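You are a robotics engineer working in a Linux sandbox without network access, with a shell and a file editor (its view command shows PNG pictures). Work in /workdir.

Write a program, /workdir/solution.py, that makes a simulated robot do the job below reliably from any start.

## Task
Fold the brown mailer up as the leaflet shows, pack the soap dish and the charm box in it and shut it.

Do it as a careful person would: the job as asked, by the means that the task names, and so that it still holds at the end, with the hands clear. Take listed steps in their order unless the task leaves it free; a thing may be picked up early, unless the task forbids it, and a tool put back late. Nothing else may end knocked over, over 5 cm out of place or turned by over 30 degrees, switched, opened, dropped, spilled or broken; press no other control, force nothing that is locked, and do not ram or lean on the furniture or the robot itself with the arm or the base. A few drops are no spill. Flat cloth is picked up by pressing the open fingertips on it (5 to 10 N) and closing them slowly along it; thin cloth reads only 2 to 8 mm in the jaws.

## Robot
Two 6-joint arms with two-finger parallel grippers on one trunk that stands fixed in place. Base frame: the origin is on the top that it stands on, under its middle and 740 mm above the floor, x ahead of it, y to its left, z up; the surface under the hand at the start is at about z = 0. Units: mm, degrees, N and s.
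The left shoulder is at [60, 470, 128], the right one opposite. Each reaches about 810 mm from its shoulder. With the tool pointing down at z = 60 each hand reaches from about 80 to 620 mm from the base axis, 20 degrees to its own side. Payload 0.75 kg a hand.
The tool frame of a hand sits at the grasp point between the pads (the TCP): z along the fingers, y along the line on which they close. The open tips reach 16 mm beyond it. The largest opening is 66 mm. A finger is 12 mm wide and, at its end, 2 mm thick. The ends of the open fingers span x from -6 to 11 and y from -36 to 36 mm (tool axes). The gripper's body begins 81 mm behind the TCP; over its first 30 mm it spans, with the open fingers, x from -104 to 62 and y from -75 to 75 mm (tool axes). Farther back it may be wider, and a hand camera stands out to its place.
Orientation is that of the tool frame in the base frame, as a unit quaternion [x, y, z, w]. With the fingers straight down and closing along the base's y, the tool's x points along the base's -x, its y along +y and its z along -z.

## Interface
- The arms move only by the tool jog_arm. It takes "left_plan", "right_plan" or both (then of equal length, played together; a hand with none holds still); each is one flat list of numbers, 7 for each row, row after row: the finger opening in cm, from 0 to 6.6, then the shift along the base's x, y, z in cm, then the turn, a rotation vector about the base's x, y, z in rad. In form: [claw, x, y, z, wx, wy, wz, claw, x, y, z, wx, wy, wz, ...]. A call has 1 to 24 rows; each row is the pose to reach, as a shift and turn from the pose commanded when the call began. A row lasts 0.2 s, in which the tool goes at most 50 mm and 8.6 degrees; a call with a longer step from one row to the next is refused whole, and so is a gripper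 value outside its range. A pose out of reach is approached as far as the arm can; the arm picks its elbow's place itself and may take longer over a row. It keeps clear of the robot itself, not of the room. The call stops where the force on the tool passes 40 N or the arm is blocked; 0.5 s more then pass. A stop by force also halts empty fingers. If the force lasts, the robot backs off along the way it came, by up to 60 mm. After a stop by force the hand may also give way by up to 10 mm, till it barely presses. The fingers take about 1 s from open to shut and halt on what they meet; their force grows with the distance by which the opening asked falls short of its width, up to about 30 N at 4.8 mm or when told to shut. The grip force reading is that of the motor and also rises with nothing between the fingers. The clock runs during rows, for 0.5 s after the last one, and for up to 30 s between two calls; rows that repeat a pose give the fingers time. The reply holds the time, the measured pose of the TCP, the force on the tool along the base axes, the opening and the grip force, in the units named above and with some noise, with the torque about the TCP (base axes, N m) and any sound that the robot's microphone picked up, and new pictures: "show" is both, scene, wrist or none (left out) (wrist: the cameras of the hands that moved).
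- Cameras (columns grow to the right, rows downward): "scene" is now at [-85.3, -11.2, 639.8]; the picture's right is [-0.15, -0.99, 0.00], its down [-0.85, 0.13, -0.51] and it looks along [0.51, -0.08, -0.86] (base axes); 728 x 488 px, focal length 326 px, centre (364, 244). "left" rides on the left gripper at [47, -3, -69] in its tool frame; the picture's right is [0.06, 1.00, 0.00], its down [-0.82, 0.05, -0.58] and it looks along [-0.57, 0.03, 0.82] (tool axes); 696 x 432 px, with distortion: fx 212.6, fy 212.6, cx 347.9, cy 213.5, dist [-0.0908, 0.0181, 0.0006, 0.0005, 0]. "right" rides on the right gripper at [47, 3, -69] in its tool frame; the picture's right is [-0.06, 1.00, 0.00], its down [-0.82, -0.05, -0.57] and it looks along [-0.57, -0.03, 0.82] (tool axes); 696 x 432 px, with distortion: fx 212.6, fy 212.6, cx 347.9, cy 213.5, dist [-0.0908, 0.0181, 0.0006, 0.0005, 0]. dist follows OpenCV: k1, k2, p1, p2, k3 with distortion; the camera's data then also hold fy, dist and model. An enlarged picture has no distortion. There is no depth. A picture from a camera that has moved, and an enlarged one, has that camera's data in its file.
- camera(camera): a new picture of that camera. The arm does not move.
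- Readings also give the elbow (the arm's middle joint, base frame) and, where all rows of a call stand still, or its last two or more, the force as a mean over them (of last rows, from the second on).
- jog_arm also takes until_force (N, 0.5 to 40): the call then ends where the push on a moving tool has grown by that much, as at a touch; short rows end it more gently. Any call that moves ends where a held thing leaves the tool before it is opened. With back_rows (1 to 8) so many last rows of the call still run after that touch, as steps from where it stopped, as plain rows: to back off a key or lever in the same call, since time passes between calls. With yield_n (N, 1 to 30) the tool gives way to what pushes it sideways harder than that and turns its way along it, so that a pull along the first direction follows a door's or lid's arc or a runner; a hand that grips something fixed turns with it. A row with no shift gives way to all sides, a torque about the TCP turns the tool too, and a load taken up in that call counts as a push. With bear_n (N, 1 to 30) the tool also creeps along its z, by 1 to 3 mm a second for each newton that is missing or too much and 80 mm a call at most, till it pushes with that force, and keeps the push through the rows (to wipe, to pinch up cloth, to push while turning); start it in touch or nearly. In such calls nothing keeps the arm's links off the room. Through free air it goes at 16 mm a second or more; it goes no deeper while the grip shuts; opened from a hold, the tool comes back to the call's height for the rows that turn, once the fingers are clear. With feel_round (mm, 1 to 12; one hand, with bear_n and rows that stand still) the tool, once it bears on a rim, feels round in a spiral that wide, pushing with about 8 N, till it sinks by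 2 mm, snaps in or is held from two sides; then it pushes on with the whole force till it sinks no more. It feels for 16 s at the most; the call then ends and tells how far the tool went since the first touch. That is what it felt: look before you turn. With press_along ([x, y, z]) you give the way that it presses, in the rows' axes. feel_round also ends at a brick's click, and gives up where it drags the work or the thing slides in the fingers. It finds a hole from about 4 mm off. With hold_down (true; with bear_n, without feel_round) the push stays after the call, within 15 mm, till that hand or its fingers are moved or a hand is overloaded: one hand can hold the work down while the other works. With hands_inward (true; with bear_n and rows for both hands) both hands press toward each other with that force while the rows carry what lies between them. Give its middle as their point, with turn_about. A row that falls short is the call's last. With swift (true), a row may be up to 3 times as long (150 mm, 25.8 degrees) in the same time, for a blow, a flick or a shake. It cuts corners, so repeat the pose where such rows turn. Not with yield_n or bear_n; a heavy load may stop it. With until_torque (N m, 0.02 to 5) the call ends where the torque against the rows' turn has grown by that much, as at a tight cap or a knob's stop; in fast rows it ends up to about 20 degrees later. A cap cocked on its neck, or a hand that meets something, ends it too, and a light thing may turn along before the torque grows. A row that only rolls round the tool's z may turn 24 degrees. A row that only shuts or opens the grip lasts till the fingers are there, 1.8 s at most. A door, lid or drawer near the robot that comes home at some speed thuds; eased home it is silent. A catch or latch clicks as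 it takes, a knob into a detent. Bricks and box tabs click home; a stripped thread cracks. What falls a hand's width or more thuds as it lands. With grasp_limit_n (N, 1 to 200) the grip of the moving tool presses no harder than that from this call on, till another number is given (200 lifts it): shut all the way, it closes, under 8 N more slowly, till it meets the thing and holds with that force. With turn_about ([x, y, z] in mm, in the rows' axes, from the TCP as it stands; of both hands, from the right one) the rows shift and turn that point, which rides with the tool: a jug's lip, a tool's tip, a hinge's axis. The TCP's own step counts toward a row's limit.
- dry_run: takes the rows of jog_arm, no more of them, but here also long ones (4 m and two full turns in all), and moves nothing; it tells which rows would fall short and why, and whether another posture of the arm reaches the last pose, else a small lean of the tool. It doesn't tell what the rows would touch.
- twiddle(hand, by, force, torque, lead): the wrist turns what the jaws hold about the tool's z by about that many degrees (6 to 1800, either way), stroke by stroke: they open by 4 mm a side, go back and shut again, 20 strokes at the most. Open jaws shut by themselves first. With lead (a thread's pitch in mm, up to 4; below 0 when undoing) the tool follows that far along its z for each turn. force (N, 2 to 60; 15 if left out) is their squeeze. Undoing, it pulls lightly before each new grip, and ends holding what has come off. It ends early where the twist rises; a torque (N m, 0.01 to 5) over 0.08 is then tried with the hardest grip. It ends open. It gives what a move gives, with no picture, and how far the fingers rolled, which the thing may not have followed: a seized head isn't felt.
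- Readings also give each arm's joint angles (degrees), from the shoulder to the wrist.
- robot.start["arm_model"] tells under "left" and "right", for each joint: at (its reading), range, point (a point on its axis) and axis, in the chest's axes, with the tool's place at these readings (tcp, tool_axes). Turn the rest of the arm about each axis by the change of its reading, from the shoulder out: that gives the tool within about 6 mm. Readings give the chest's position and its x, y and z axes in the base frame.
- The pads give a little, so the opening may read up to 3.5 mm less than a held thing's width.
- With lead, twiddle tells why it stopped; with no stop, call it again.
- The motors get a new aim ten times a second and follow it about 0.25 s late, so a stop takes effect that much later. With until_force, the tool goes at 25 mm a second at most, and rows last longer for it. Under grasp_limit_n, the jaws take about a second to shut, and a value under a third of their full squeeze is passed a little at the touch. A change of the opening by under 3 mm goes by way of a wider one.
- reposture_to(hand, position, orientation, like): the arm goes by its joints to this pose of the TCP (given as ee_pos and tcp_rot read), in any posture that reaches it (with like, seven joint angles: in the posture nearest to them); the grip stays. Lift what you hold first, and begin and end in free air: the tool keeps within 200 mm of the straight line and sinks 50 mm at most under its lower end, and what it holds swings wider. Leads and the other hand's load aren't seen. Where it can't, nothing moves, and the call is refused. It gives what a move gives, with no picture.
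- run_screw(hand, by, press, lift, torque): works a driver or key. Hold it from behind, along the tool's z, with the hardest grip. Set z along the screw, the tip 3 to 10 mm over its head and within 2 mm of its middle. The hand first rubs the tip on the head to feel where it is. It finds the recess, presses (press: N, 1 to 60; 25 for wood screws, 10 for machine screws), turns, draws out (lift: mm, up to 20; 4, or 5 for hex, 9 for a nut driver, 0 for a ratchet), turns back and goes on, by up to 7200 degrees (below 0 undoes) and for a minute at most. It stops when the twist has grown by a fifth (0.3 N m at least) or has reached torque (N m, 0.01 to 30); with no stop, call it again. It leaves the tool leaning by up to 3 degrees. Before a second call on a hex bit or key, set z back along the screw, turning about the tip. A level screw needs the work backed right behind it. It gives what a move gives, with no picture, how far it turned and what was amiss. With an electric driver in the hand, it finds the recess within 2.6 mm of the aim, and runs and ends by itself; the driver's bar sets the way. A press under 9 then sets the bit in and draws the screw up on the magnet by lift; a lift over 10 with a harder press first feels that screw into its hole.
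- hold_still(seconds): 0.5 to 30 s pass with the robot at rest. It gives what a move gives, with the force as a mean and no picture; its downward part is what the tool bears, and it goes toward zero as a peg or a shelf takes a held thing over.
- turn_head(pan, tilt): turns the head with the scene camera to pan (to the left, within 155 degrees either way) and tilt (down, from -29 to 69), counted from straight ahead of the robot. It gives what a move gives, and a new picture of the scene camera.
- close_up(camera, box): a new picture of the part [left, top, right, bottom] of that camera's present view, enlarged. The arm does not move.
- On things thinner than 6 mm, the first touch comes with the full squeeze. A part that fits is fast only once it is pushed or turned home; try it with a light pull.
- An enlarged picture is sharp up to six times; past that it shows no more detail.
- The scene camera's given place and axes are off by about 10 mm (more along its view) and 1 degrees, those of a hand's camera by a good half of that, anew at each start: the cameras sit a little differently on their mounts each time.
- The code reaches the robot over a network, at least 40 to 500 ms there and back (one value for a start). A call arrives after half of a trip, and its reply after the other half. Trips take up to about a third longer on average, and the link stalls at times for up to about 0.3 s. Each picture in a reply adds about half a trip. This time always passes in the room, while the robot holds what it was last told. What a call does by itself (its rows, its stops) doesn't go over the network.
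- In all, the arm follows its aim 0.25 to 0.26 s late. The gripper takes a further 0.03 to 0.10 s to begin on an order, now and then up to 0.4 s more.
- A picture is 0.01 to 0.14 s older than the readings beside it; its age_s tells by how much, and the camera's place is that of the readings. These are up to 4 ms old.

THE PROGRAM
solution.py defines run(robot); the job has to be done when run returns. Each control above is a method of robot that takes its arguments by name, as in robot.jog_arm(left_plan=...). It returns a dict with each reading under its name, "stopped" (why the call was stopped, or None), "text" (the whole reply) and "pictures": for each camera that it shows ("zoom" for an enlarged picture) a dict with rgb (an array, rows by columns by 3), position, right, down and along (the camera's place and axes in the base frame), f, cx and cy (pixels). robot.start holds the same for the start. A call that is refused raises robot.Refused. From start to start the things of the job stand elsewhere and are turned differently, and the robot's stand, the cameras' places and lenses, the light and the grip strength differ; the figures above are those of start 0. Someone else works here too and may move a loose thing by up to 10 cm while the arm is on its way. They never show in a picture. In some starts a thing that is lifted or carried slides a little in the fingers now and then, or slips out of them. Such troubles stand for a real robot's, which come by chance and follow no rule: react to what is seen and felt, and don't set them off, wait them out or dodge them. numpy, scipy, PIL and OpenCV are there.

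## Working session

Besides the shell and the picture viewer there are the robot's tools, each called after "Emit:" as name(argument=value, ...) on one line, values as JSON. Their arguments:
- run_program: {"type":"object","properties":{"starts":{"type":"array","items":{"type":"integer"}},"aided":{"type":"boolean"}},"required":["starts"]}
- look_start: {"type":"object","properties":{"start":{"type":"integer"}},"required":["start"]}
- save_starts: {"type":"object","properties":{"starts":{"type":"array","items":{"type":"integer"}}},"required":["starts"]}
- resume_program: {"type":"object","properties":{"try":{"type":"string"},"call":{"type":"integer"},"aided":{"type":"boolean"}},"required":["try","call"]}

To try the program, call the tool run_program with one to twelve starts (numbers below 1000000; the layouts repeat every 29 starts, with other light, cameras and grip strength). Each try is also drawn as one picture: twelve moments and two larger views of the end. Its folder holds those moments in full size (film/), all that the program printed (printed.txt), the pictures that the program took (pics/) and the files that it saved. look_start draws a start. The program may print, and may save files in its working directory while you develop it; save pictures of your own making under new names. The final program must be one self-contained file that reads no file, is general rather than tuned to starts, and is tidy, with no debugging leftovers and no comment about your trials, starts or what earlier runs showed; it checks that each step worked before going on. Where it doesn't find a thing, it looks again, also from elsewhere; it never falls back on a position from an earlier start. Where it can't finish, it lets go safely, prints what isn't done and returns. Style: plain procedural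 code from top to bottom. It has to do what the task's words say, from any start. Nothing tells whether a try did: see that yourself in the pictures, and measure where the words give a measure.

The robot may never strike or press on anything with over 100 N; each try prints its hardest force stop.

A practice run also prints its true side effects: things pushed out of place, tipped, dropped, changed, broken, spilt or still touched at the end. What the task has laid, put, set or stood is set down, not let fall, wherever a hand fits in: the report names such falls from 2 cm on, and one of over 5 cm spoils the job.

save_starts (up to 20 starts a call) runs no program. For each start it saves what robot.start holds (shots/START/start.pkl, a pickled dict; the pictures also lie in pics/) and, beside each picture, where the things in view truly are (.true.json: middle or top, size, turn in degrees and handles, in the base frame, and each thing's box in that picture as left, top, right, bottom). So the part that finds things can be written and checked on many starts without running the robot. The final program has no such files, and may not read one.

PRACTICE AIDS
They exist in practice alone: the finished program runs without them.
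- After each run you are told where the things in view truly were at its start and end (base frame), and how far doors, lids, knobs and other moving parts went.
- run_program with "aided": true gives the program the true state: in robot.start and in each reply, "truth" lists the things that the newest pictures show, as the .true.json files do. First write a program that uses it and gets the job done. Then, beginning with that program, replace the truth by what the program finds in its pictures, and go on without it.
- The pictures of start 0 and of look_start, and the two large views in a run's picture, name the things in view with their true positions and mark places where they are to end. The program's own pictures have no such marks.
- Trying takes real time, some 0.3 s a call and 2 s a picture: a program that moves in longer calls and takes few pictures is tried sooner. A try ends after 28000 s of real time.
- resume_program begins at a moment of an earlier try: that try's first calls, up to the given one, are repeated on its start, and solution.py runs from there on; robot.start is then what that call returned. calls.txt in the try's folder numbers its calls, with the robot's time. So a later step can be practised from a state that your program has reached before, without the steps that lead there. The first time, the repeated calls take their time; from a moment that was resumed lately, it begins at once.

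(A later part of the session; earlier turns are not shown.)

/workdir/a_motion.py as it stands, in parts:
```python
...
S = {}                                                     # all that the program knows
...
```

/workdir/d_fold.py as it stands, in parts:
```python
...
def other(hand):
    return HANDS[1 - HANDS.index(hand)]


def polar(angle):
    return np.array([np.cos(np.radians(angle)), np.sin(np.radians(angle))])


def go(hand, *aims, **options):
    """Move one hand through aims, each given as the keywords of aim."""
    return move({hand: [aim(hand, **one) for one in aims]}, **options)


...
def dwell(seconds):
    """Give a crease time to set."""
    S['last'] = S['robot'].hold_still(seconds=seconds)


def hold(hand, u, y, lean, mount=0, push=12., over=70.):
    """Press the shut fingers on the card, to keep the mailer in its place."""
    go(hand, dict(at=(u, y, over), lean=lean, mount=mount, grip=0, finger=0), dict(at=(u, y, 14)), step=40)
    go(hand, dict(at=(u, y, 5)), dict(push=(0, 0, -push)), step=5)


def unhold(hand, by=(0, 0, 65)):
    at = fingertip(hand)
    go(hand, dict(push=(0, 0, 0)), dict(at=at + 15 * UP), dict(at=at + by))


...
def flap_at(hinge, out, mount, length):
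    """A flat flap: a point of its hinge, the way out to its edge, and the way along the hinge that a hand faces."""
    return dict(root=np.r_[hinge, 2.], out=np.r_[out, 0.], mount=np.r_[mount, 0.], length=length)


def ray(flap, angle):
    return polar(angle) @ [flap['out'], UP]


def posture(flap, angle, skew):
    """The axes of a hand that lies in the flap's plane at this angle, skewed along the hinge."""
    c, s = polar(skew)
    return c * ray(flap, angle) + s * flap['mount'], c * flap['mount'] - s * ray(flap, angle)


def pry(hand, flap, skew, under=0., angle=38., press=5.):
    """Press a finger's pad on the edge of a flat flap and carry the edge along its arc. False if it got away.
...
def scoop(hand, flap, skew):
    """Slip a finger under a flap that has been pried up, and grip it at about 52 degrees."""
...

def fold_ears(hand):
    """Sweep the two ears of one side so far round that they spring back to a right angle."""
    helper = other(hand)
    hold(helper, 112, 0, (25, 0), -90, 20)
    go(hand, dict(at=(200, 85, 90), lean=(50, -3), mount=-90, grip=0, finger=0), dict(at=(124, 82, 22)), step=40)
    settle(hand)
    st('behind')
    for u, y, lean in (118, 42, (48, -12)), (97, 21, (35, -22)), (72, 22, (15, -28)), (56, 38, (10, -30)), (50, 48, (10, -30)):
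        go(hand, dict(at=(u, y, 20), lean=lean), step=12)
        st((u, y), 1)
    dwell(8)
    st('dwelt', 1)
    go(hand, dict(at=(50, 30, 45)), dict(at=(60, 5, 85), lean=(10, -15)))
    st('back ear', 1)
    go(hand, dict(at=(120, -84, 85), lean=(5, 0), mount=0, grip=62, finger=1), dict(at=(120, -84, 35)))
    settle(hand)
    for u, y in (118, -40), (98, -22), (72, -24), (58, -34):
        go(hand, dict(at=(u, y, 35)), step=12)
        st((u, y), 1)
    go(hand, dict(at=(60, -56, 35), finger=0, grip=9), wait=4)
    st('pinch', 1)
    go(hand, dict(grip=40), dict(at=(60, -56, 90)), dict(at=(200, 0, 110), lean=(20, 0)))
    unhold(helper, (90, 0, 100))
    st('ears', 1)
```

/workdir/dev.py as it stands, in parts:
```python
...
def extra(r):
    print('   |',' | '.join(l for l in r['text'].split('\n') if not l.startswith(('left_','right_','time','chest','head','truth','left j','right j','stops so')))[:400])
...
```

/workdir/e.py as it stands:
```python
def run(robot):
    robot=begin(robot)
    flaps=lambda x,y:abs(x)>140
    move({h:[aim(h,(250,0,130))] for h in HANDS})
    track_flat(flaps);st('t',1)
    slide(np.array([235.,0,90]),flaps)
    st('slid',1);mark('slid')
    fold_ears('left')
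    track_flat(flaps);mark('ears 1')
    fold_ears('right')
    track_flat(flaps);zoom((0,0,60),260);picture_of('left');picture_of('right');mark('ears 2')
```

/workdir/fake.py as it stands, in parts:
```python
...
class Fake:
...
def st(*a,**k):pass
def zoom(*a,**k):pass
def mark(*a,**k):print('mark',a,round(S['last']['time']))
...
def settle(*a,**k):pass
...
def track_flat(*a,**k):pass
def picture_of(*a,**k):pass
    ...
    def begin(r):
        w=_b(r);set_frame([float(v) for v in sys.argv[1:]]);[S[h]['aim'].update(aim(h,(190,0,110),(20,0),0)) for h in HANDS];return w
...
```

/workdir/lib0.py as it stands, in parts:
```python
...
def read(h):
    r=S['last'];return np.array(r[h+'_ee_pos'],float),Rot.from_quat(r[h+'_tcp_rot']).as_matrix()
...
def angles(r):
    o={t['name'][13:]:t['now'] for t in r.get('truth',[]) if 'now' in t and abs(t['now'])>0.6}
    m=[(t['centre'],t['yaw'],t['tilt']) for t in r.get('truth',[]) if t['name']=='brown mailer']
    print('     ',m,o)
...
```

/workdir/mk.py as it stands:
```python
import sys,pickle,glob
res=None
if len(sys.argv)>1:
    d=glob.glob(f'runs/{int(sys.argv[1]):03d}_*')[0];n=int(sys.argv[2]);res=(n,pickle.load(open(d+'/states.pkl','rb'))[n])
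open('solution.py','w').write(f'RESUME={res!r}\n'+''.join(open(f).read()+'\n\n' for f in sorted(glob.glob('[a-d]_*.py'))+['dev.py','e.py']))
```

Emit:
resume_program(try="057_start16", call=94, aided=true)

```text
start 16: the program ran to its end; ended at 338 s after 88 calls; force stops 1, the hardest at 45 N; side effects: none; picture: runs/058_start16/film.png
truly, at the start (base frame, mm): brown mailer middle [215.0, -18.0, 2.0], turned 88.0 degrees; soap dish middle [146.0, 312.0, 9.0], turned -58.0 degrees; brown mailer inside top [211.0, -18.0, 3.0], turned 88.0 degrees; charm box middle [223.0, -353.0, 9.0], turned 34.0 degrees; brown mailer right front ear middle [303.0, 89.0, 2.0], turned to -0.0 degrees (shut 90.0, open 0.0); brown mailer right outer wall middle [219.0, 100.0, 2.0], turned to -0.0 degrees (shut 90.0, open 0.0); brown mailer right wall top middle [219.0, 132.0, 2.0], turned to 0.0 degrees (shut 90.0, open 0.0); brown mailer right inner wall middle [220.0, 165.0, 2.0], turned to 0.0 degrees (shut 90.0, open 0.0); brown mailer front wall middle [301.0, -21.0, 2.0], turned to 0.0 degrees (shut 90.0, open 0.0); brown mailer left front ear middle [296.0, -131.0, 2.0], turned to -0.0 degrees (shut 90.0, open 0.0); brown mailer right back ear middle [134.0, 94.0, 2.0], turned to 0.0 degrees (shut 90.0, open 0.0); brown mailer left wall top middle [211.0, -169.0, 2.0], turned to 0.0 degrees (shut 90.0, open 0.0); brown mailer left outer wall middle [212.0, -136.0, 2.0], turned to -0.0 degrees (shut 90.0, open 0.0); brown mailer left inner wall middle [210.0, -201.0, 2.0], turned to 0.0 degrees (shut 90.0, open 0.0); brown mailer back wall middle [129.0, -16.0, 2.0], turned to -0.0 degrees (shut 90.0, open 0.0); brown mailer left back ear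 middle [127.0, -126.0, 2.0], turned to 0.0 degrees (shut 90.0, open 0.0)
truly, at the end (base frame, mm): brown mailer middle [348.0, 23.0, 2.0], turned 123.0 degrees; soap dish middle [146.0, 312.0, 9.0], turned -58.0 degrees; brown mailer inside top [344.0, 20.0, 3.0], turned 123.0 degrees; charm box middle [223.0, -353.0, 9.0], turned 34.0 degrees; brown mailer left lid wing middle [302.0, -107.0, 106.0], turned to -72.2 degrees (shut 90.0, open 0.0); brown mailer right inner wall middle [248.0, 176.0, 5.0], turned to 0.9 degrees (shut 90.0, open 0.0); brown mailer right wall top middle [266.0, 149.0, 2.0], turned to 5.6 degrees (shut 90.0, open 0.0); brown mailer right front ear middle [340.0, 149.0, 29.0], turned to -1.1 degrees (shut 90.0, open 0.0); brown mailer right outer wall middle [284.0, 122.0, 2.0], turned to 0.0 degrees (shut 90.0, open 0.0); brown mailer right back ear middle [254.0, 82.0, 34.0], turned to 51.1 degrees (shut 90.0, open 0.0); brown mailer right lid wing middle [247.0, 53.0, 118.0], turned to 81.5 degrees (shut 90.0, open 0.0); brown mailer left back ear middle [353.0, -105.0, 29.0], turned to -0.7 degrees (shut 90.0, open 0.0); brown mailer tuck flap middle [256.0, -37.0, 189.0], turned to 1.0 degrees (shut 90.0, open 0.0); brown mailer lid middle [274.0, -25.0, 111.0], turned to 1.0 degrees (shut 90.0, open 0.0); brown mailer back wall middle [293.0, -13.0, 30.0], turned to 73.3 degrees (shut 90.0, open 0.0); brown mailer left wall top middle [430.0, -104.0, 1.0], turned to 0.0 degrees (shut 90.0, open 0.0)
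truly, parts that move: brown mailer right front ear turns from 90 (shut) to 0 (open) degrees: -0 at the start, -5.5 to -0 on the way, -1.1 at the end; brown mailer right outer wall turns from 90 (shut) to 0 (open) degrees: -0 at the start, -10.1 to 2.6 on the way, 0 at the end; brown mailer right wall top turns from 90 (shut) to 0 (open) degrees: 0 at the start, -1.6 to 17 on the way, 5.6 at the end; brown mailer right inner wall turns from 90 (shut) to 0 (open) degrees: 0 at the start, 0 to 5.9 on the way, 0.9 at the end; brown mailer front wall turns from 90 (shut) to 0 (open) degrees: 0 at the start, 0 to 138.6 on the way, 78.7 at the end; brown mailer left front ear turns from 90 (shut) to 0 (open) degrees: -0 at the start, -5.5 to 0.1 on the way, -1 at the end; brown mailer right back ear turns from 90 (shut) to 0 (open) degrees: 0 at the start, -3.4 to 88.2 on the way, 51.1 at the end; brown mailer left wall top turns from 90 (shut) to 0 (open) degrees: 0 at the start, 0 to 1.4 on the way, 0 at the end
bw=84 llwg=-86 l=-9 rbe=51 riw=2 rlwg=81 rwt=-2 [(326, -25, 2, 104.0, 0)]
  (97, 21) l[118.7   3.2   1.8] F[ 5 -1 22]w0 r[98.7 15.8 14.8] F[6 2 2]w0 Z=119 bw=92 llwg=-140 l=5 rbe=51 rlwg=81 row=2 [(336, -18, 6, 109.0, 3)]
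  (72, 22) l[118.7   4.1   1.7] F[ 4 -1 25]w0 r[76.2  8.9 12.9] F[8 0 3]w0 Z=115 bw=93 fw=79 llwg=-121 l=2 rbe=51 riw=2 rlwg=81 [(365, 10, 2, 123.0, 0)]
  (56, 38) l[118.6   4.9   1.6] F[ 7  0 26]w0 r[69.1  1.8 14.6] F[12 -4  4]w0 Z=116 bw=92 fw=79 llwg=-130 l=4 rbe=51 riw=2 rlwg=81 [(371, 18, 3, 126.0, 1)]
  (50, 48) l[118.7   5.    1.6] F[ 6  0 26]w0 r[65.6  2.4 13.5] F[12 -9  6]w0 Z=117 bw=92 fw=79 llwg=-130 l=4 rbe=51 riw=2 rlwg=81 [(371, 19, 4, 127.0, 1)]
  dwelt l[118.8   5.3   1.6] F[ 8  1 27]w0 r[65.   2.8 13.6] F[13 -9  6]w0 Z=117 bw=92 fw=79 llwg=-130 l=4 rbe=51 riw=2 rlwg=81 [(371, 20, 4, 127.0, 1)]
  back ear l[118.5   5.4   1.6] F[ 6  1 26]w0 r[59.7  0.5 74.7] F[-2 -1 -1]w0 Z=144 bw=91 fw=79 llwg=-94 l=3 rbe=51 riw=6 rlwg=81 row=2 rwt=5 [(371, 26, 33, 128.0, 13)]
   | stopped in row 4 (right hand): the arm was blocked (hand on something outside); the commanded pose is now the measured one
  (118, -40) l[118.5   6.2   2.2] F[3 1 7]w0 r[ 139.3 -120.2   47. ] F[ 2  2 -1]w62 Z=135 bw=69 llwg=-51 l=-2 rbe=51 riw=4 rlwg=81 row=2 rwt=6 [(382, 46, 32, 136.0, 13)]
   | stopped in row 9 (right hand): the arm was blocked (hand on something outside); the commanded pose is now the measured one
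  (98, -22) l[118.8   6.9   2.8] F[2 0 5]w0 r[123.3 -78.2  62.3] F[ 1 -1  0]w62 Z=147 bw=69 llwg=-64 l=-4 rbe=51 riw=6 rlwg=86 row=2 rwt=14 [(372, 52, 61, 135.0, 23)]
   | stopped in row 7 (right hand): the arm was blocked (hand on something outside); the commanded pose is now the measured one
  (72, -24) l[121.7   6.9   2.6] F[4 1 3]w0 r[104.5 -87.9  60.8] F[ 0 -1  0]w62 Z=149 bw=64 llwg=-78 rbe=51 riw=5 rlwg=90 row=2 rwt=14 [(378, 65, 57, 140.0, 22)]
   | stopped in row 7 (right hand): the arm was blocked (hand on something outside); the commanded pose is now the measured one
  (58, -34) l[124.    7.5   2.6] F[1 0 2]w0 r[ 89.6 -90.1  57.9] F[1 0 1]w62 Z=150 bw=64 llwg=-90 l=2 rbe=51 riw=5 rlwg=92 row=2 rwt=14 [(381, 72, 55, 143.0, 22)]
  pinch l[124.7   8.1   2.4] F[5 3 4]w0 r[ 81.3 -94.3  50.2] F[14 -8 14]w8 Z=147 bw=64 fw=79 llwg=-97 l=2 rbe=51 riw=2 rlwg=92 row=3 rwt=17 [(382, 78, 52, 145.0, 21)]
  ears Z=111 bw=73 llwg=-72 rbe=51 rlwg=82 rwt=6 [(348, 23, 2, 123.0, 0)]
   track [245.2   1.3  89.2] [ 7.1  2.6 -1.3] 14 45
MARK 182 ears 2 t 335.2
```

```bash
cd /workdir && head -30 runs/058_start16/printed.txt | cut -c1-190
```

```text
   track [325.5   3.7  94.3] [ 2.8 -0.3  4.6] 97 111
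  t Z=114 rlwg=17 [(327, 2, 2, 94.0, 0)]
  down l[128.6   2.4   4.2] F[ 6  1 16]w0 r[129.2   3.9   4.6] F[ 6  4 16]w0 bw=79 rlwg=17 [(327, 3, 2, 94.0, 0)]
  slid l[129.    2.    4.7] F[ 0 -3  5]w0 r[130.1  -1.9   4.7] F[ 1 -5  7]w0 rlwg=17 [(246, -1, 2, 92.0, 0)]
   track [244.3  -0.1  91.7] [ 9.3 -0.1  1.7] 178 208
  down l[130.6   5.    4.3] F[ 6  2 15]w0 r[130.1   2.8   4.4] F[ 6  2 17]w0 rlwg=17 [(246, -2, 2, 92.0, 0)]
  slid l[129.8   2.6   4.5] F[ 0 -5  7]w0 r[130.9  -2.6   4.7] F[ 2 -4  6]w0 rlwg=17 [(240, -2, 2, 91.0, 0)]
   track [238.2  -1.3  90.5] [ 3.2 -1.3  0.5] 225 253
  slid rlwg=17 [(240, -3, 2, 91.0, 0)]
MARK 108 slid t 219.7
  behind l[123.6  81.2  22.1] F[1 1 2]w0 r[113.2   1.5   2.1] F[-6 -3 18]w0 fw=82 rbe=2 rlwg=17 [(239, -3, 2, 91.0, 0)]
  (118, 42) l[115.9  45.8  20.1] F[6 5 6]w0 r[113.4   1.5   2.1] F[-3 -2 21]w0 rbe=26 rlwg=17 row=-6 rwt=4 [(240, -3, 4, 90.0, 1)]
  (97, 21) l[106.4  12.   21. ] F[26  5 14]w0 r[121.7  -2.1   1.7] F[11  0 31]w0 low=2 rbe=34 rlwg=44 row=-10 rwt=7 [(259, -13, 5, 83.0, 3)]
   | stopped in row 3 (right hand): the force on the tool passed its limit at 45 N (the readings are from after the stop); the commanded pose is now the measured one
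  (72, 22) l[105.1   1.1  20.8] F[ 2 -1  2]w0 r[125.2  -3.7   2.3] F[5 2 8]w0 low=2 rbe=36 rlwg=51 row=-6 rwt=3 [(267, -18, 4, 79.0, 2)]
  (56, 38) l[60.1 36.8 18.7] F[5 0 2]w0 r[126.7  -5.6   2.5] F[4 0 0]w0 bw=89 fw=81 rbe=88 rlwg=137 [(260, -46, 2, 82.0, 0)]
  (50, 48) l[59.5 37.2 18.8] F[13 -1  6]w0 r[126.8  -5.5   2.3] F[7 0 4]w0 bw=89 fw=81 rbe=88 rlwg=137 [(260, -47, 2, 82.0, 0)]
  dwelt l[58.8 38.3 18.8] F[13 -1  6]w0 r[127.2  -5.5   2.3] F[8 1 6]w0 bw=89 fw=81 rbe=88 rlwg=137 [(260, -47, 2, 83.0, 0)]
  back ear l[61.2  8.9 81.1] F[-2 -2  0]w0 r[125.6  -4.3   2.9] F[0 0 1]w0 Z=113 bw=80 fw=81 rbe=51 rlwg=82 [(262, -50, 2, 81.0, 0)]
  (118, -40) l[118.2 -39.   32.3] F[-2 -2 -2]w62 r[125.   -4.3   2.7] F[-1  1  0]w0 bw=80 fw=81 rbe=51 [(262, -50, 2, 81.0, 0)]
  (98, -22) l[ 97.6 -21.1  34.2] F[2 1 0]w62 r[124.9  -4.2   2.7] F[0 0 1]w0 bw=80 fw=81 rbe=51 [(262, -50, 2, 81.0, 0)]
  (72, -24) l[ 72.  -23.9  34. ] F[4 1 0]w62 r[124.8  -4.2   2.7] F[1 0 0]w0 bw=80 fw=81 rbe=59 [(261, -54, 2, 82.0, 0)]
  (58, -34) l[ 57.3 -32.3  33.2] F[3 2 0]w62 r[124.8  -4.1   2.7] F[0 0 0]w0 bw=80 fw=79 rbe=51 [(262, -55, 2, 81.0, 0)]
  pinch l[ 60.6 -54.3  29.5] F[-2 -2  0]w9 r[124.7  -4.1   2.6] F[1 0 2]w0 bw=79 fw=79 rbe=51 [(262, -55, 2, 81.0, 0)]
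  ears Z=113 rbe=51 rlwg=81 [(262, -55, 2, 81.0, 0)]
   track [235.3  -4.1  89.5] [-2.8 -2.8 -1.1] 20 58
MARK 142 ears 1 t 275.9
  behind l[119.1   2.3   1.6] F[ 7 -1 24]w0 r[123.6  83.4  21.3] F[10  4 10]w0 Z=113 bw=87 llwg=-34 l=-15 rbe=51 riw=2 rlwg=81 rwt=-2 [(282, -45, 2, 88.0, 0)]
  (118, 42) l[118.8   2.9   1.8] F[ 4 -1 23]w0 r[115.6  40.8  18.2] F[5 3 6]w0 Z=113 bw=84 llwg=-86 l=-9 rbe=51 riw=2 rlwg=81 rwt=-2 [(326, -25, 2, 104.0, 0)]
  (97, 21) l[118.7   3.2   1.8] F[ 5 -1 22]w0 r[98.7 15.8 14.8] F[6 2 2]w0 Z=119 bw=92 llwg=-140 l=5 rbe=51 rlwg=81 row=2 [(336, -18, 6, 109.0, 3)]
```

View /workdir/runs/058_start16/film.png

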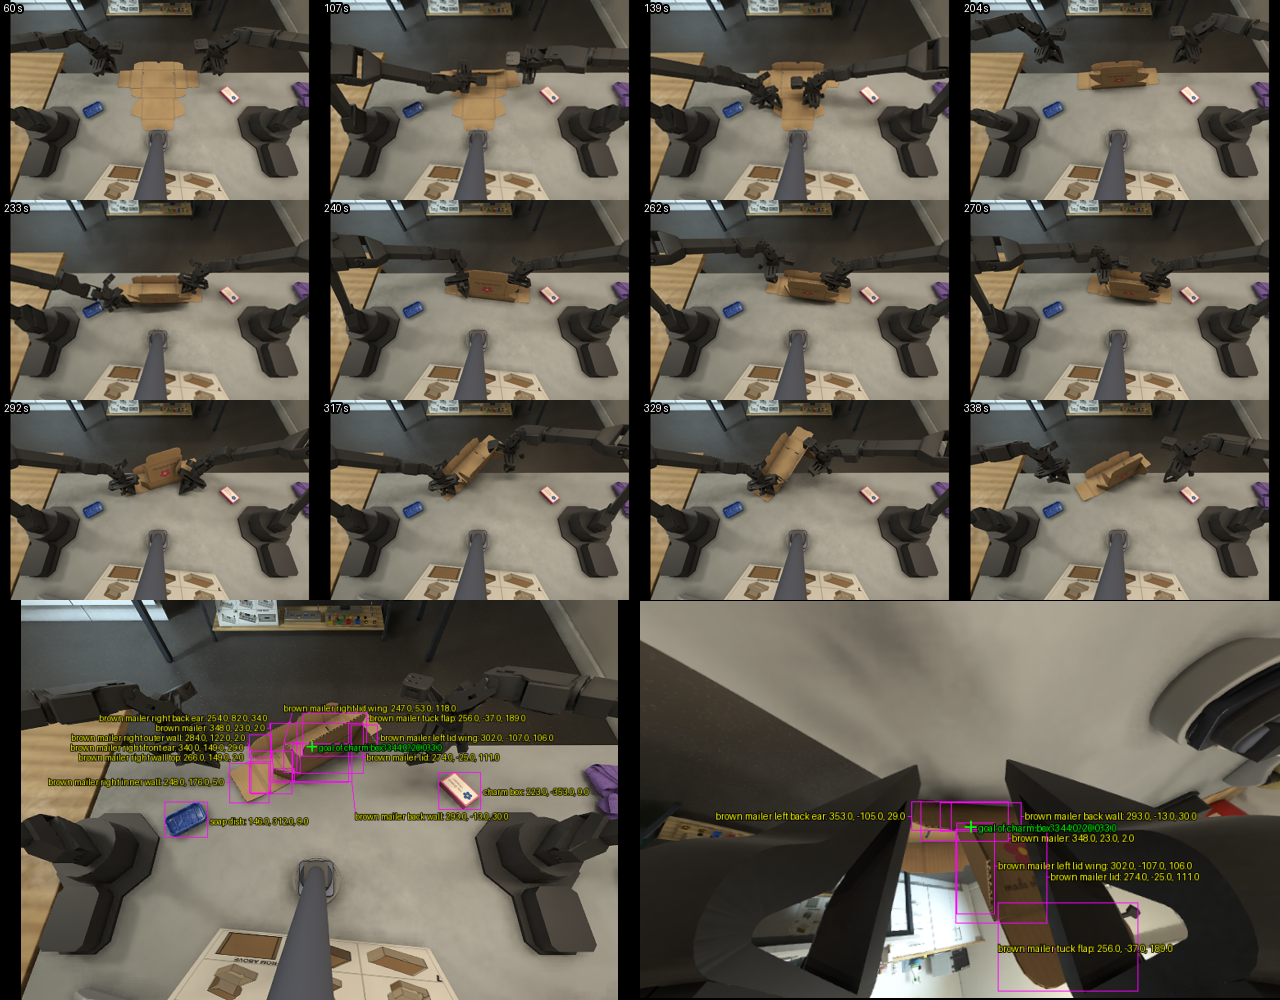

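```bash
cd /workdir && python3 - <<'E'
s=open('d_fold.py').read()
s=s[:s.index('def fold_ears')]+'''def sweep_ear(hand, end, leans):
    """Push an ear round with the fingertips, low down, so far that it springs back to a right angle.

    end: +1 for the back ear, -1 for the front one. leans: of the hand, at each 30 degrees."""
    def behind(angle, z, gap):
        u, y = 42 * polar(angle) + gap * polar(angle - 90)
        return 85 + u, end * (58.5 - y), z
    go(hand, dict(at=behind(0, 50, 22) + np.array([30., 0., 0.]), lean=leans[0], mount=-90, grip=0, finger=0),
       dict(at=behind(0, 11, 16)), step=40)
    settle(hand)
    for angle, z, lean in zip((10, 30, 60, 90, 120, 150, 165), (11, 14, 19, 20, 20, 17, 14), leans):
        go(hand, dict(at=behind(angle, z, 4), lean=lean), step=10)
        st(angle, angle > 80)
    dwell(6)
    st('dwelt', 1)
    go(hand, dict(at=behind(150, 40, 8)), dict(at=(70, end * 20, 80), lean=(25, -10)), dict(at=(170, end * 10, 85), lean=(30, -5)))
    st('ear', 1)


def fold_ears(hand):
    helper = other(hand)
    hold(helper, 112, 0, (25, 0), -90, 20)
    sweep_ear(hand, 1, ((52, 0), (52, 0), (48, -5), (35, -20), (20, -25), (10, -30), (10, -30)))
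    sweep_ear(hand, -1, ((25, -20), (25, -18), (28, -10), (28, 0), (28, 0), (25, 10), (20, 15)))
    go(hand, dict(at=(240, 0, 120), lean=(20, 0)))
    unhold(helper, (120, 0, 110))
    st('ears', 1)
'''
open('d_fold.py','w').write(s)
open('e.py','w').write('''def run(robot):
    robot=begin(robot)
    flaps=lambda x,y:abs(x)>140
    fold_ears('left')
    track_flat(flaps);zoom((0,0,60),260);picture_of('left');mark('ears 1')
''')
E
python3 mk.py 58 108 && python3 fake.py 2>&1 | tail -20
```

```text
mark ('ears 1',) 263
time 263.1000000000003
```

Emit:
resume_program(try="058_start16", call=108, aided=true)

```text
start 16: the program ran to its end; ended at 288 s after 45 calls; force stops 0; side effects: none; picture: runs/059_start16/film.png
truly, at the start (base frame, mm): brown mailer middle [215.0, -18.0, 2.0], turned 88.0 degrees; soap dish middle [146.0, 312.0, 9.0], turned -58.0 degrees; brown mailer inside top [211.0, -18.0, 3.0], turned 88.0 degrees; charm box middle [223.0, -353.0, 9.0], turned 34.0 degrees; brown mailer right front ear middle [303.0, 89.0, 2.0], turned to -0.0 degrees (shut 90.0, open 0.0); brown mailer right outer wall middle [219.0, 100.0, 2.0], turned to -0.0 degrees (shut 90.0, open 0.0); brown mailer right wall top middle [219.0, 132.0, 2.0], turned to 0.0 degrees (shut 90.0, open 0.0); brown mailer right inner wall middle [220.0, 165.0, 2.0], turned to 0.0 degrees (shut 90.0, open 0.0); brown mailer front wall middle [301.0, -21.0, 2.0], turned to 0.0 degrees (shut 90.0, open 0.0); brown mailer left front ear middle [296.0, -131.0, 2.0], turned to -0.0 degrees (shut 90.0, open 0.0); brown mailer right back ear middle [134.0, 94.0, 2.0], turned to 0.0 degrees (shut 90.0, open 0.0); brown mailer left wall top middle [211.0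, -169.0, 2.0], turned to 0.0 degrees (shut 90.0, open 0.0); brown mailer left outer wall middle [212.0, -136.0, 2.0], turned to -0.0 degrees (shut 90.0, open 0.0); brown mailer left inner wall middle [210.0, -201.0, 2.0], turned to 0.0 degrees (shut 90.0, open 0.0); brown mailer back wall middle [129.0, -16.0, 2.0], turned to -0.0 degrees (shut 90.0, open 0.0); brown mailer left back ear middle [127.0, -126.0, 2.0], turned to 0.0 degrees (shut 90.0, open 0.0)
truly, at the end (base frame, mm): brown mailer middle [238.0, -5.0, 2.0], turned 91.0 degrees; soap dish middle [146.0, 312.0, 9.0], turned -58.0 degrees; brown mailer inside top [234.0, -5.0, 3.0], turned 91.0 degrees; charm box middle [223.0, -353.0, 9.0], turned 34.0 degrees; brown mailer left inner wall middle [241.0, -188.0, 2.0], turned to -0.1 degrees (shut 90.0, open 0.0); brown mailer right inner wall middle [235.0, 178.0, 2.0], turned to -0.0 degrees (shut 90.0, open 0.0); brown mailer left wall top middle [240.0, -156.0, 2.0], turned to 0.6 degrees (shut 90.0, open 0.0); brown mailer right wall top middle [236.0, 146.0, 2.0], turned to 0.7 degrees (shut 90.0, open 0.0); brown mailer left lid wing middle [146.0, -105.0, 110.0], turned to 0.2 degrees (shut 90.0, open 0.0); brown mailer left front ear middle [304.0, -114.0, 29.0], turned to -1.0 degrees (shut 90.0, open 0.0); brown mailer left outer wall middle [240.0, -123.0, 2.0], turned to -0.0 degrees (shut 90.0, open 0.0); brown mailer left back ear middle [173.0, -116.0, 28.0], turned to -1.1 degrees (shut 90.0, open 0.0); brown mailer right lid wing middle [149.0, 92.0, 112.0], turned to 17.2 degrees (shut 90.0, open 0.0); brown mailer right outer wall middle [236.0, 113.0, 2.0], turned to -0.0 degrees (shut 90.0, open 0.0); brown mailer right front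 ear middle [277.0, 77.0, 35.0], turned to 98.5 degrees (shut 90.0, open 0.0); brown mailer right back ear middle [194.0, 75.0, 36.0], turned to 100.0 degrees (shut 90.0, open 0.0)
truly, parts that move: brown mailer right front ear turns from 90 (shut) to 0 (open) degrees: -0 at the start, -1 to 166.1 on the way, 98.5 at the end; brown mailer right outer wall turns from 90 (shut) to 0 (open) degrees: -0 at the start, -0.1 to 0.5 on the way, -0 at the end; brown mailer right wall top turns from 90 (shut) to 0 (open) degrees: 0 at the start, 0 to 1 on the way, 0.7 at the end; brown mailer right inner wall turns from 90 (shut) to 0 (open) degrees: 0 at the start, 0 to 0 on the way, -0 at the end; brown mailer front wall turns from 90 (shut) to 0 (open) degrees: 0 at the start, 0 to 82.1 on the way, 75.3 at the end; brown mailer left front ear turns from 90 (shut) to 0 (open) degrees: -0 at the start, -1 to -0 on the way, -1 at the end; brown mailer right back ear turns from 90 (shut) to 0 (open) degrees: 0 at the start, -1.2 to 168.6 on the way, 100 at the end; brown mailer left wall top turns from 90 (shut) to 0 (open) degrees: 0 at the start, 0 to 0.6 on the way, 0.6 at the end
  10 l[123.2  56.7  12.8] F[3 2 1]w0 r[114.    1.5   2.1] F[-1 -2 22]w0 fw=82 rbe=23 rlwg=17 [(238, -4, 2, 91.0, 0)]
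  30 l[119.5  44.1  14.9] F[1 2 1]w0 r[114.    1.5   2.1] F[-3 -2 20]w0 fw=82 rbe=36 rlwg=17 [(238, -4, 2, 91.0, 0)]
  60 l[106.   27.5  19.5] F[2 3 1]w0 r[114.    1.5   2.1] F[-4 -1 20]w0 bw=79 rbe=63 rlwg=17 [(238, -4, 2, 91.0, 0)]
  90 l[88.4 21.6 20.1] F[2 2 1]w0 r[114.    1.5   2.1] F[-3 -2 21]w0 bw=79 fw=82 rbe=88 rlwg=17 [(238, -4, 2, 91.0, 0)]
  120 l[68.6 23.4 18.8] F[3 1 1]w0 r[114.1   1.5   2.1] F[-3 -4 20]w0 bw=78 fw=82 rbe=119 rlwg=17 [(238, -4, 2, 91.0, 0)]
  150 l[51.7 35.8 15.6] F[4 1 0]w0 r[114.1   1.5   2.1] F[-4 -3 20]w0 bw=73 fw=82 rbe=151 rlwg=17 [(238, -4, 2, 91.0, 0)]
  165 l[46.5 45.  11.8] F[ 0 -2  1]w0 r[114.1   1.5   2.1] F[-3 -2 21]w0 bw=73 fw=82 rbe=167 rlwg=17 [(238, -4, 2, 91.0, 0)]
  dwelt l[46.7 46.3 11.1] F[ 0 -2  2]w0 r[114.3   1.8   2.1] F[-2 -3 21]w0 bw=73 fw=82 rbe=169 rlwg=17 [(238, -4, 2, 91.0, 0)]
  ear l[168.5  12.6  86.4] F[-2 -1 -2]w0 r[114.3   1.8   2.1] F[-1 -2 20]w0 fw=82 rbe=100 rlwg=17 [(238, -4, 2, 91.0, 0)]
  10 l[129.4 -57.5   8.3] F[-1 -2 -1]w0 r[114.3   1.9   2.1] F[-1 -3 21]w0 fw=82 rbe=100 rfe=8 [(238, -4, 2, 91.0, 0)]
  30 l[126.5 -43.6  11.6] F[-1 -3 -2]w0 r[114.4   1.9   2.1] F[-3 -4 20]w0 fw=82 rbe=100 rfe=26 [(238, -4, 2, 91.0, 0)]
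  60 l[113.5 -25.9  16.9] F[ 0 -2 -1]w0 r[114.4   1.9   2.1] F[-2 -2 20]w0 fw=82 rbe=100 rfe=54 [(238, -4, 3, 91.0, 1)]
  90 l[ 92.6 -16.   17.5] F[-1 -1 -1]w0 r[114.4   1.9   2.1] F[ 0 -1 21]w0 bw=71 fw=82 rbe=100 rfe=83 [(238, -4, 2, 91.0, 0)]
  120 l[ 71.7 -20.4  18.1] F[3 1 0]w0 r[114.4   1.9   2.1] F[-3 -3 20]w0 bw=71 fw=80 rbe=100 rfe=116 [(238, -4, 2, 91.0, 0)]
  150 l[ 52.9 -31.5  14.8] F[3 1 0]w0 r[114.4   1.9   2.1] F[-4 -2 20]w0 bw=71 fw=78 rbe=100 rfe=149 [(238, -4, 2, 91.0, 0)]
  165 l[ 46.3 -40.9  11.6] F[3 3 1]w0 r[114.4   2.    2.1] F[-3 -3 22]w0 bw=71 fw=78 rbe=100 rfe=166 [(238, -4, 2, 91.0, 0)]
  dwelt l[ 45.1 -41.4  12.2] F[2 2 0]w0 r[114.5   2.    2.1] F[-2 -2 20]w0 bw=71 fw=78 rbe=100 rfe=166 [(238, -4, 2, 91.0, 0)]
  ear l[170.2 -10.6  85. ] F[-1 -1 -1]w0 r[114.5   2.    2.1] F[ 1 -2 22]w0 rbe=100 rfe=99 rlwg=17 [(238, -4, 2, 91.0, 0)]
  ears rbe=100 rfe=98 rlwg=17 [(238, -5, 2, 91.0, 0)]
   track [236.7  -3.6  90.7] [-1.4 -2.3  0.2] 231 250
MARK 153 ears 1 t 286.2
```

```bash
cd /workdir && cat >> d_fold.py <<'E'


def on_side_flap(wall, roll, along):
    """The point that far along the inner wall, with the outer wall and both top creases bent by these angles."""
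    u, z = (88.3, 2.) + 59 * polar(wall) + 6.9 * polar(wall + roll) + along * polar(wall + 2 * roll)
    return np.array([u, 0., z])


def raise_side_wall(hand):
    flap = flap_at((151, 0), (1, 0), (0, -1), 60.5)
    hold(other(hand), 30, -12, (22, 0), -90, 14, 90)
    print(pry(hand, flap, 8, angle=58))
    go(hand, *[dict(at=flap['root'] + 60 * ray(flap, a) - deep * ray(flap, 80) + 2 * ray(flap, -10), push=(-1, 0, 0))
               for a, deep in ((70, 10), (80, 20))], step=6)
    st('stood')
    go(hand, dict(grip=0, push=(0, 0, 0)), wait=3)
    st('grip')
    go(hand, *[dict(at=on_side_flap(wall, (slope - wall) / 2, 37), axes=posture(flap, slope, 8), finger=0)
               for wall, slope in ((20, 78), (45, 78), (70, 82), (88, 90))], step=10)
    st('up', 1)
    dwell(3)
    go(hand, dict(at=on_side_flap(60, 8, 37), axes=posture(flap, 76, 8)), dict(grip=40), dict(at=(150, 0, 135)))
    st('free', 1)


def roll_side_wall(hand):
    go(hand, dict(at=(190, 0, 125), lean=(27, -5), mount=-90, grip=60, finger=1), dict(at=(175, 0, 82)))
    for wall, roll, lean, grip in ((55, 15, 27, 60), (75, 22, 27, 60), (88, 32, 27, 60), (90, 45, 25, 54), (90, 60, 18, 42), (90, 75, 8, 27)):
        go(hand, dict(at=on_side_flap(wall, roll, 33) + np.insert(1.5 * polar(wall + 2 * roll - 90), 1, 0), lean=(lean, -3), grip=grip), step=10)
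        st((wall, roll), 1)
        if roll == 60:
            unhold(other(hand), (0, 0, 80))
            go(other(hand), dict(at=(200, 0, 110)))
            mark('straddled')
    go(hand, dict(at=(85, 0, 28), lean=(0, -3), finger=0, grip=12), step=5, wait=2)
    st('12', 1);extra(S['last'])
    go(hand, dict(grip=8), wait=4)
    st('8', 1);extra(S['last'])
E
cat > e.py <<'E'
def run(robot):
    robot=begin(robot)
    raise_side_wall('left');mark('side up')
    roll_side_wall('left');picture_of('right');picture_of('left');mark('squeezed')
    go('left',dict(grip=40),dict(at=(85,0,90)),dict(at=(190,0,110),lean=(20,0)))
    st('done',1);picture_of('left');picture_of('right')
E
python3 mk.py 59 153 && python3 fake.py 2>&1 | tail -20
```

```text
True
mark ('side up',) 310
mark ('straddled',) 324
   | 
   | 
mark ('squeezed',) 329
time 331.8000000000001
```

Emit:
resume_program(try="059_start16", call=153, aided=true)

```text
start 16: the program ran to its end; ended at 347 s after 39 calls; force stops 0; side effects: none; picture: runs/060_start16/film.png
truly, at the start (base frame, mm): brown mailer middle [215.0, -18.0, 2.0], turned 88.0 degrees; soap dish middle [146.0, 312.0, 9.0], turned -58.0 degrees; brown mailer inside top [211.0, -18.0, 3.0], turned 88.0 degrees; charm box middle [223.0, -353.0, 9.0], turned 34.0 degrees; brown mailer right front ear middle [303.0, 89.0, 2.0], turned to -0.0 degrees (shut 90.0, open 0.0); brown mailer right outer wall middle [219.0, 100.0, 2.0], turned to -0.0 degrees (shut 90.0, open 0.0); brown mailer right wall top middle [219.0, 132.0, 2.0], turned to 0.0 degrees (shut 90.0, open 0.0); brown mailer right inner wall middle [220.0, 165.0, 2.0], turned to 0.0 degrees (shut 90.0, open 0.0); brown mailer front wall middle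 [301.0, -21.0, 2.0], turned to 0.0 degrees (shut 90.0, open 0.0); brown mailer left front ear middle [296.0, -131.0, 2.0], turned to -0.0 degrees (shut 90.0, open 0.0); brown mailer right back ear middle [134.0, 94.0, 2.0], turned to 0.0 degrees (shut 90.0, open 0.0); brown mailer left wall top middle [211.0, -169.0, 2.0], turned to 0.0 degrees (shut 90.0, open 0.0); brown mailer left outer wall middle [212.0, -136.0, 2.0], turned to -0.0 degrees (shut 90.0, open 0.0); brown mailer left inner wall middle [210.0, -201.0, 2.0], turned to 0.0 degrees (shut 90.0, open 0.0); brown mailer back wall middle [129.0, -16.0, 2.0], turned to -0.0 degrees (shut 90.0, open 0.0); brown mailer left back ear middle [127.0, -126.0, 2.0], turned to 0.0 degrees (shut 90.0, open 0.0)
truly, at the end (base frame, mm): brown mailer middle [238.0, -5.0, 2.0], turned 91.0 degrees; soap dish middle [146.0, 312.0, 9.0], turned -58.0 degrees; brown mailer inside top [234.0, -5.0, 3.0], turned 91.0 degrees; charm box middle [223.0, -353.0, 9.0], turned 34.0 degrees; brown mailer right inner wall middle [236.0, 163.0, 28.0], turned to 50.8 degrees (shut 90.0, open 0.0); brown mailer left inner wall middle [240.0, -188.0, 2.0], turned to -0.1 degrees (shut 90.0, open 0.0); brown mailer right wall top middle [236.0, 146.0, 2.0], turned to 10.6 degrees (shut 90.0, open 0.0); brown mailer right lid wing middle [149.0, 91.0, 112.0], turned to 17.2 degrees (shut 90.0, open 0.0); brown mailer left wall top middle [239.0, -156.0, 2.0], turned to 0.6 degrees (shut 90.0, open 0.0); brown mailer left lid wing middle [145.0, -105.0, 110.0], turned to 0.2 degrees (shut 90.0, open 0.0); brown mailer right outer wall middle [236.0, 113.0, 2.0], turned to 0.0 degrees (shut 90.0, open 0.0); brown mailer left front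 ear middle [303.0, -114.0, 29.0], turned to -0.9 degrees (shut 90.0, open 0.0); brown mailer right front ear middle [276.0, 76.0, 35.0], turned to 98.5 degrees (shut 90.0, open 0.0); brown mailer left outer wall middle [239.0, -123.0, 2.0], turned to 0.0 degrees (shut 90.0, open 0.0); brown mailer right back ear middle [194.0, 75.0, 36.0], turned to 99.9 degrees (shut 90.0, open 0.0); brown mailer left back ear middle [173.0, -116.0, 28.0], turned to -1.1 degrees (shut 90.0, open 0.0)
truly, parts that move: brown mailer right front ear turns from 90 (shut) to 0 (open) degrees: -0 at the start, -1 to 166.1 on the way, 98.5 at the end; brown mailer right outer wall turns from 90 (shut) to 0 (open) degrees: -0 at the start, -0.2 to 0.1 on the way, 0 at the end; brown mailer right wall top turns from 90 (shut) to 0 (open) degrees: 0 at the start, 0 to 27.7 on the way, 10.6 at the end; brown mailer right inner wall turns from 90 (shut) to 0 (open) degrees: 0 at the start, 0 to 97 on the way, 50.8 at the end; brown mailer front wall turns from 90 (shut) to 0 (open) degrees: 0 at the start, 0 to 82.1 on the way, 75.3 at the end; brown mailer left front ear turns from 90 (shut) to 0 (open) degrees: -0 at the start, -1 to -0 on the way, -0.9 at the end; brown mailer right back ear turns from 90 (shut) to 0 (open) degrees: 0 at the start, -1.2 to 168.6 on the way, 99.9 at the end; brown mailer left wall top turns from 90 (shut) to 0 (open) degrees: 0 at the start, 0 to 0.6 on the way, 0.6 at the end
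  edge l[211.6   0.2   0.1] F[7 1 0]w41 r[ 31.8 -10.5   1.8] F[-1 -3 18]w0 Z=109 bw=71 fw=75 rbe=100 rfe=98 [(238, -5, 2, 91.0, 0)]
  arc l[185.7  -0.3  50.6] F[8 3 6]w41 r[ 32.6 -10.4   1.8] F[ 0 -2 18]w0 bw=71 fw=75 rbe=100 rfe=98 riw=29 rlwg=17 rwt=28 [(238, -5, 2, 91.0, 0)]
True
  stood l[146.8  -0.2  56.5] F[ 0  2 19]w39 r[ 32.6 -10.4   1.8] F[-2 -1 17]w0 bw=71 fw=75 rbe=100 rfe=98 riw=97 rlwg=17 rwt=2 [(238, -5, 2, 91.0, 0)]
  grip l[149.1  -0.2  57.2] F[-1  0 18]w0 r[ 32.6 -10.4   1.8] F[-1 -1 17]w0 bw=71 fw=75 rbe=100 rfe=98 riw=96 rlwg=17 [(238, -5, 2, 91.0, 0)]
  up l[ 91.4  -0.8 102.2] F[ 2  1 -1]w0 r[ 32.6 -10.3   1.8] F[-4 -2 16]w0 bw=71 fw=75 rbe=100 rfe=98 riw=51 rlwg=17 rwt=11 [(238, -5, 2, 91.0, 0)]
  free l[149.5  -1.1 133.6] F[ 0  0 -2]w40 r[ 32.6 -10.3   1.8] F[ 1 -2 17]w0 Z=109 bw=71 fw=75 rbe=100 rfe=98 riw=51 rlwg=17 [(238, -5, 2, 91.0, 0)]
MARK 167 side up t 319.0
  (55, 15) l[130.8  -1.2  89.4] F[2 1 1]w60 r[ 32.7 -10.3   1.8] F[-1 -1 17]w0 bw=71 fw=75 rbe=100 rfe=98 riw=51 rlwg=17 rwt=11 [(238, -5, 2, 91.0, 0)]
  (75, 22) l[90.4 -0.5 95. ] F[ 1  1 -1]w60 r[ 32.7 -10.3   1.8] F[-2 -2 17]w0 bw=71 fw=75 rbe=100 rfe=98 riw=51 rlwg=17 rwt=11 [(238, -5, 2, 91.0, 0)]
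  (88, 32) l[59.7 -1.  83.3] F[2 1 0]w60 r[ 32.7 -10.3   1.8] F[-1 -1 18]w0 bw=71 fw=75 rbe=100 rfe=98 riw=51 rlwg=17 rwt=11 [(238, -5, 2, 91.0, 0)]
  (90, 45) l[51.1 -1.3 66.6] F[2 1 0]w55 r[ 32.7 -10.3   1.8] F[-1 -1 18]w0 bw=71 fw=75 rbe=100 rfe=98 riw=51 rlwg=17 rwt=11 [(238, -5, 2, 91.0, 0)]
  (90, 60) l[54.1 -0.8 48.3] F[2 1 0]w42 r[ 32.7 -10.3   1.8] F[-1 -2 18]w0 bw=71 fw=75 rbe=100 rfe=98 riw=51 rlwg=17 rwt=11 [(238, -5, 2, 91.0, 0)]
MARK 180 straddled t 335.1
  (90, 75) l[64.4 -0.9 33.7] F[3 1 0]w27 Z=109 bw=71 fw=75 rbe=100 rfe=98 riw=51 rlwg=17 rwt=11 [(238, -5, 2, 91.0, 0)]
  12 l[85.8 -0.2 25.9] F[2 1 0]w12 Z=109 bw=71 fw=75 rbe=100 rfe=98 riw=51 rlwg=17 rwt=11 [(238, -5, 2, 91.0, 0)]
   | 
  8 l[86.   0.1 25.8] F[2 1 0]w7 Z=109 bw=71 fw=75 rbe=100 rfe=98 riw=51 rlwg=17 rwt=11 [(238, -5, 2, 91.0, 0)]
   | 
MARK 188 squeezed t 340.8
  done rbe=100 rfe=98 riw=51 rlwg=17 rwt=11 [(238, -5, 2, 91.0, 0)]
```

```bash
cd /workdir && python3 - <<'E'
s=open('d_fold.py').read()
a=s.index("    print(pry(hand, flap, 8, angle=58))");b=s.index("    st('up', 1)")
s=s[:a]+"""    print(pry(hand, flap, 8, angle=50))
    go(hand, dict(at=flap['root'] + 71 * ray(flap, 50), push=(0, 0, 0)))
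    scoop(hand, flap, 8)
    go(hand, *[dict(at=on_side_flap(wall, (slope - wall) / 2, 32), axes=posture(flap, slope, 8), finger=0)
               for wall, slope in ((20, 58), (45, 68), (70, 80), (88, 90))], step=10)
"""+s[b:]
s=s.replace("on_side_flap(60, 8, 37)","on_side_flap(60, 8, 32)")
open('d_fold.py','w').write(s)
E
python3 mk.py 59 153 && python3 fake.py 2>&1 | tail -20
```

```text
True
mark ('side up',) 316
mark ('straddled',) 330
   | 
   | 
mark ('squeezed',) 334
time 337.2000000000002
```

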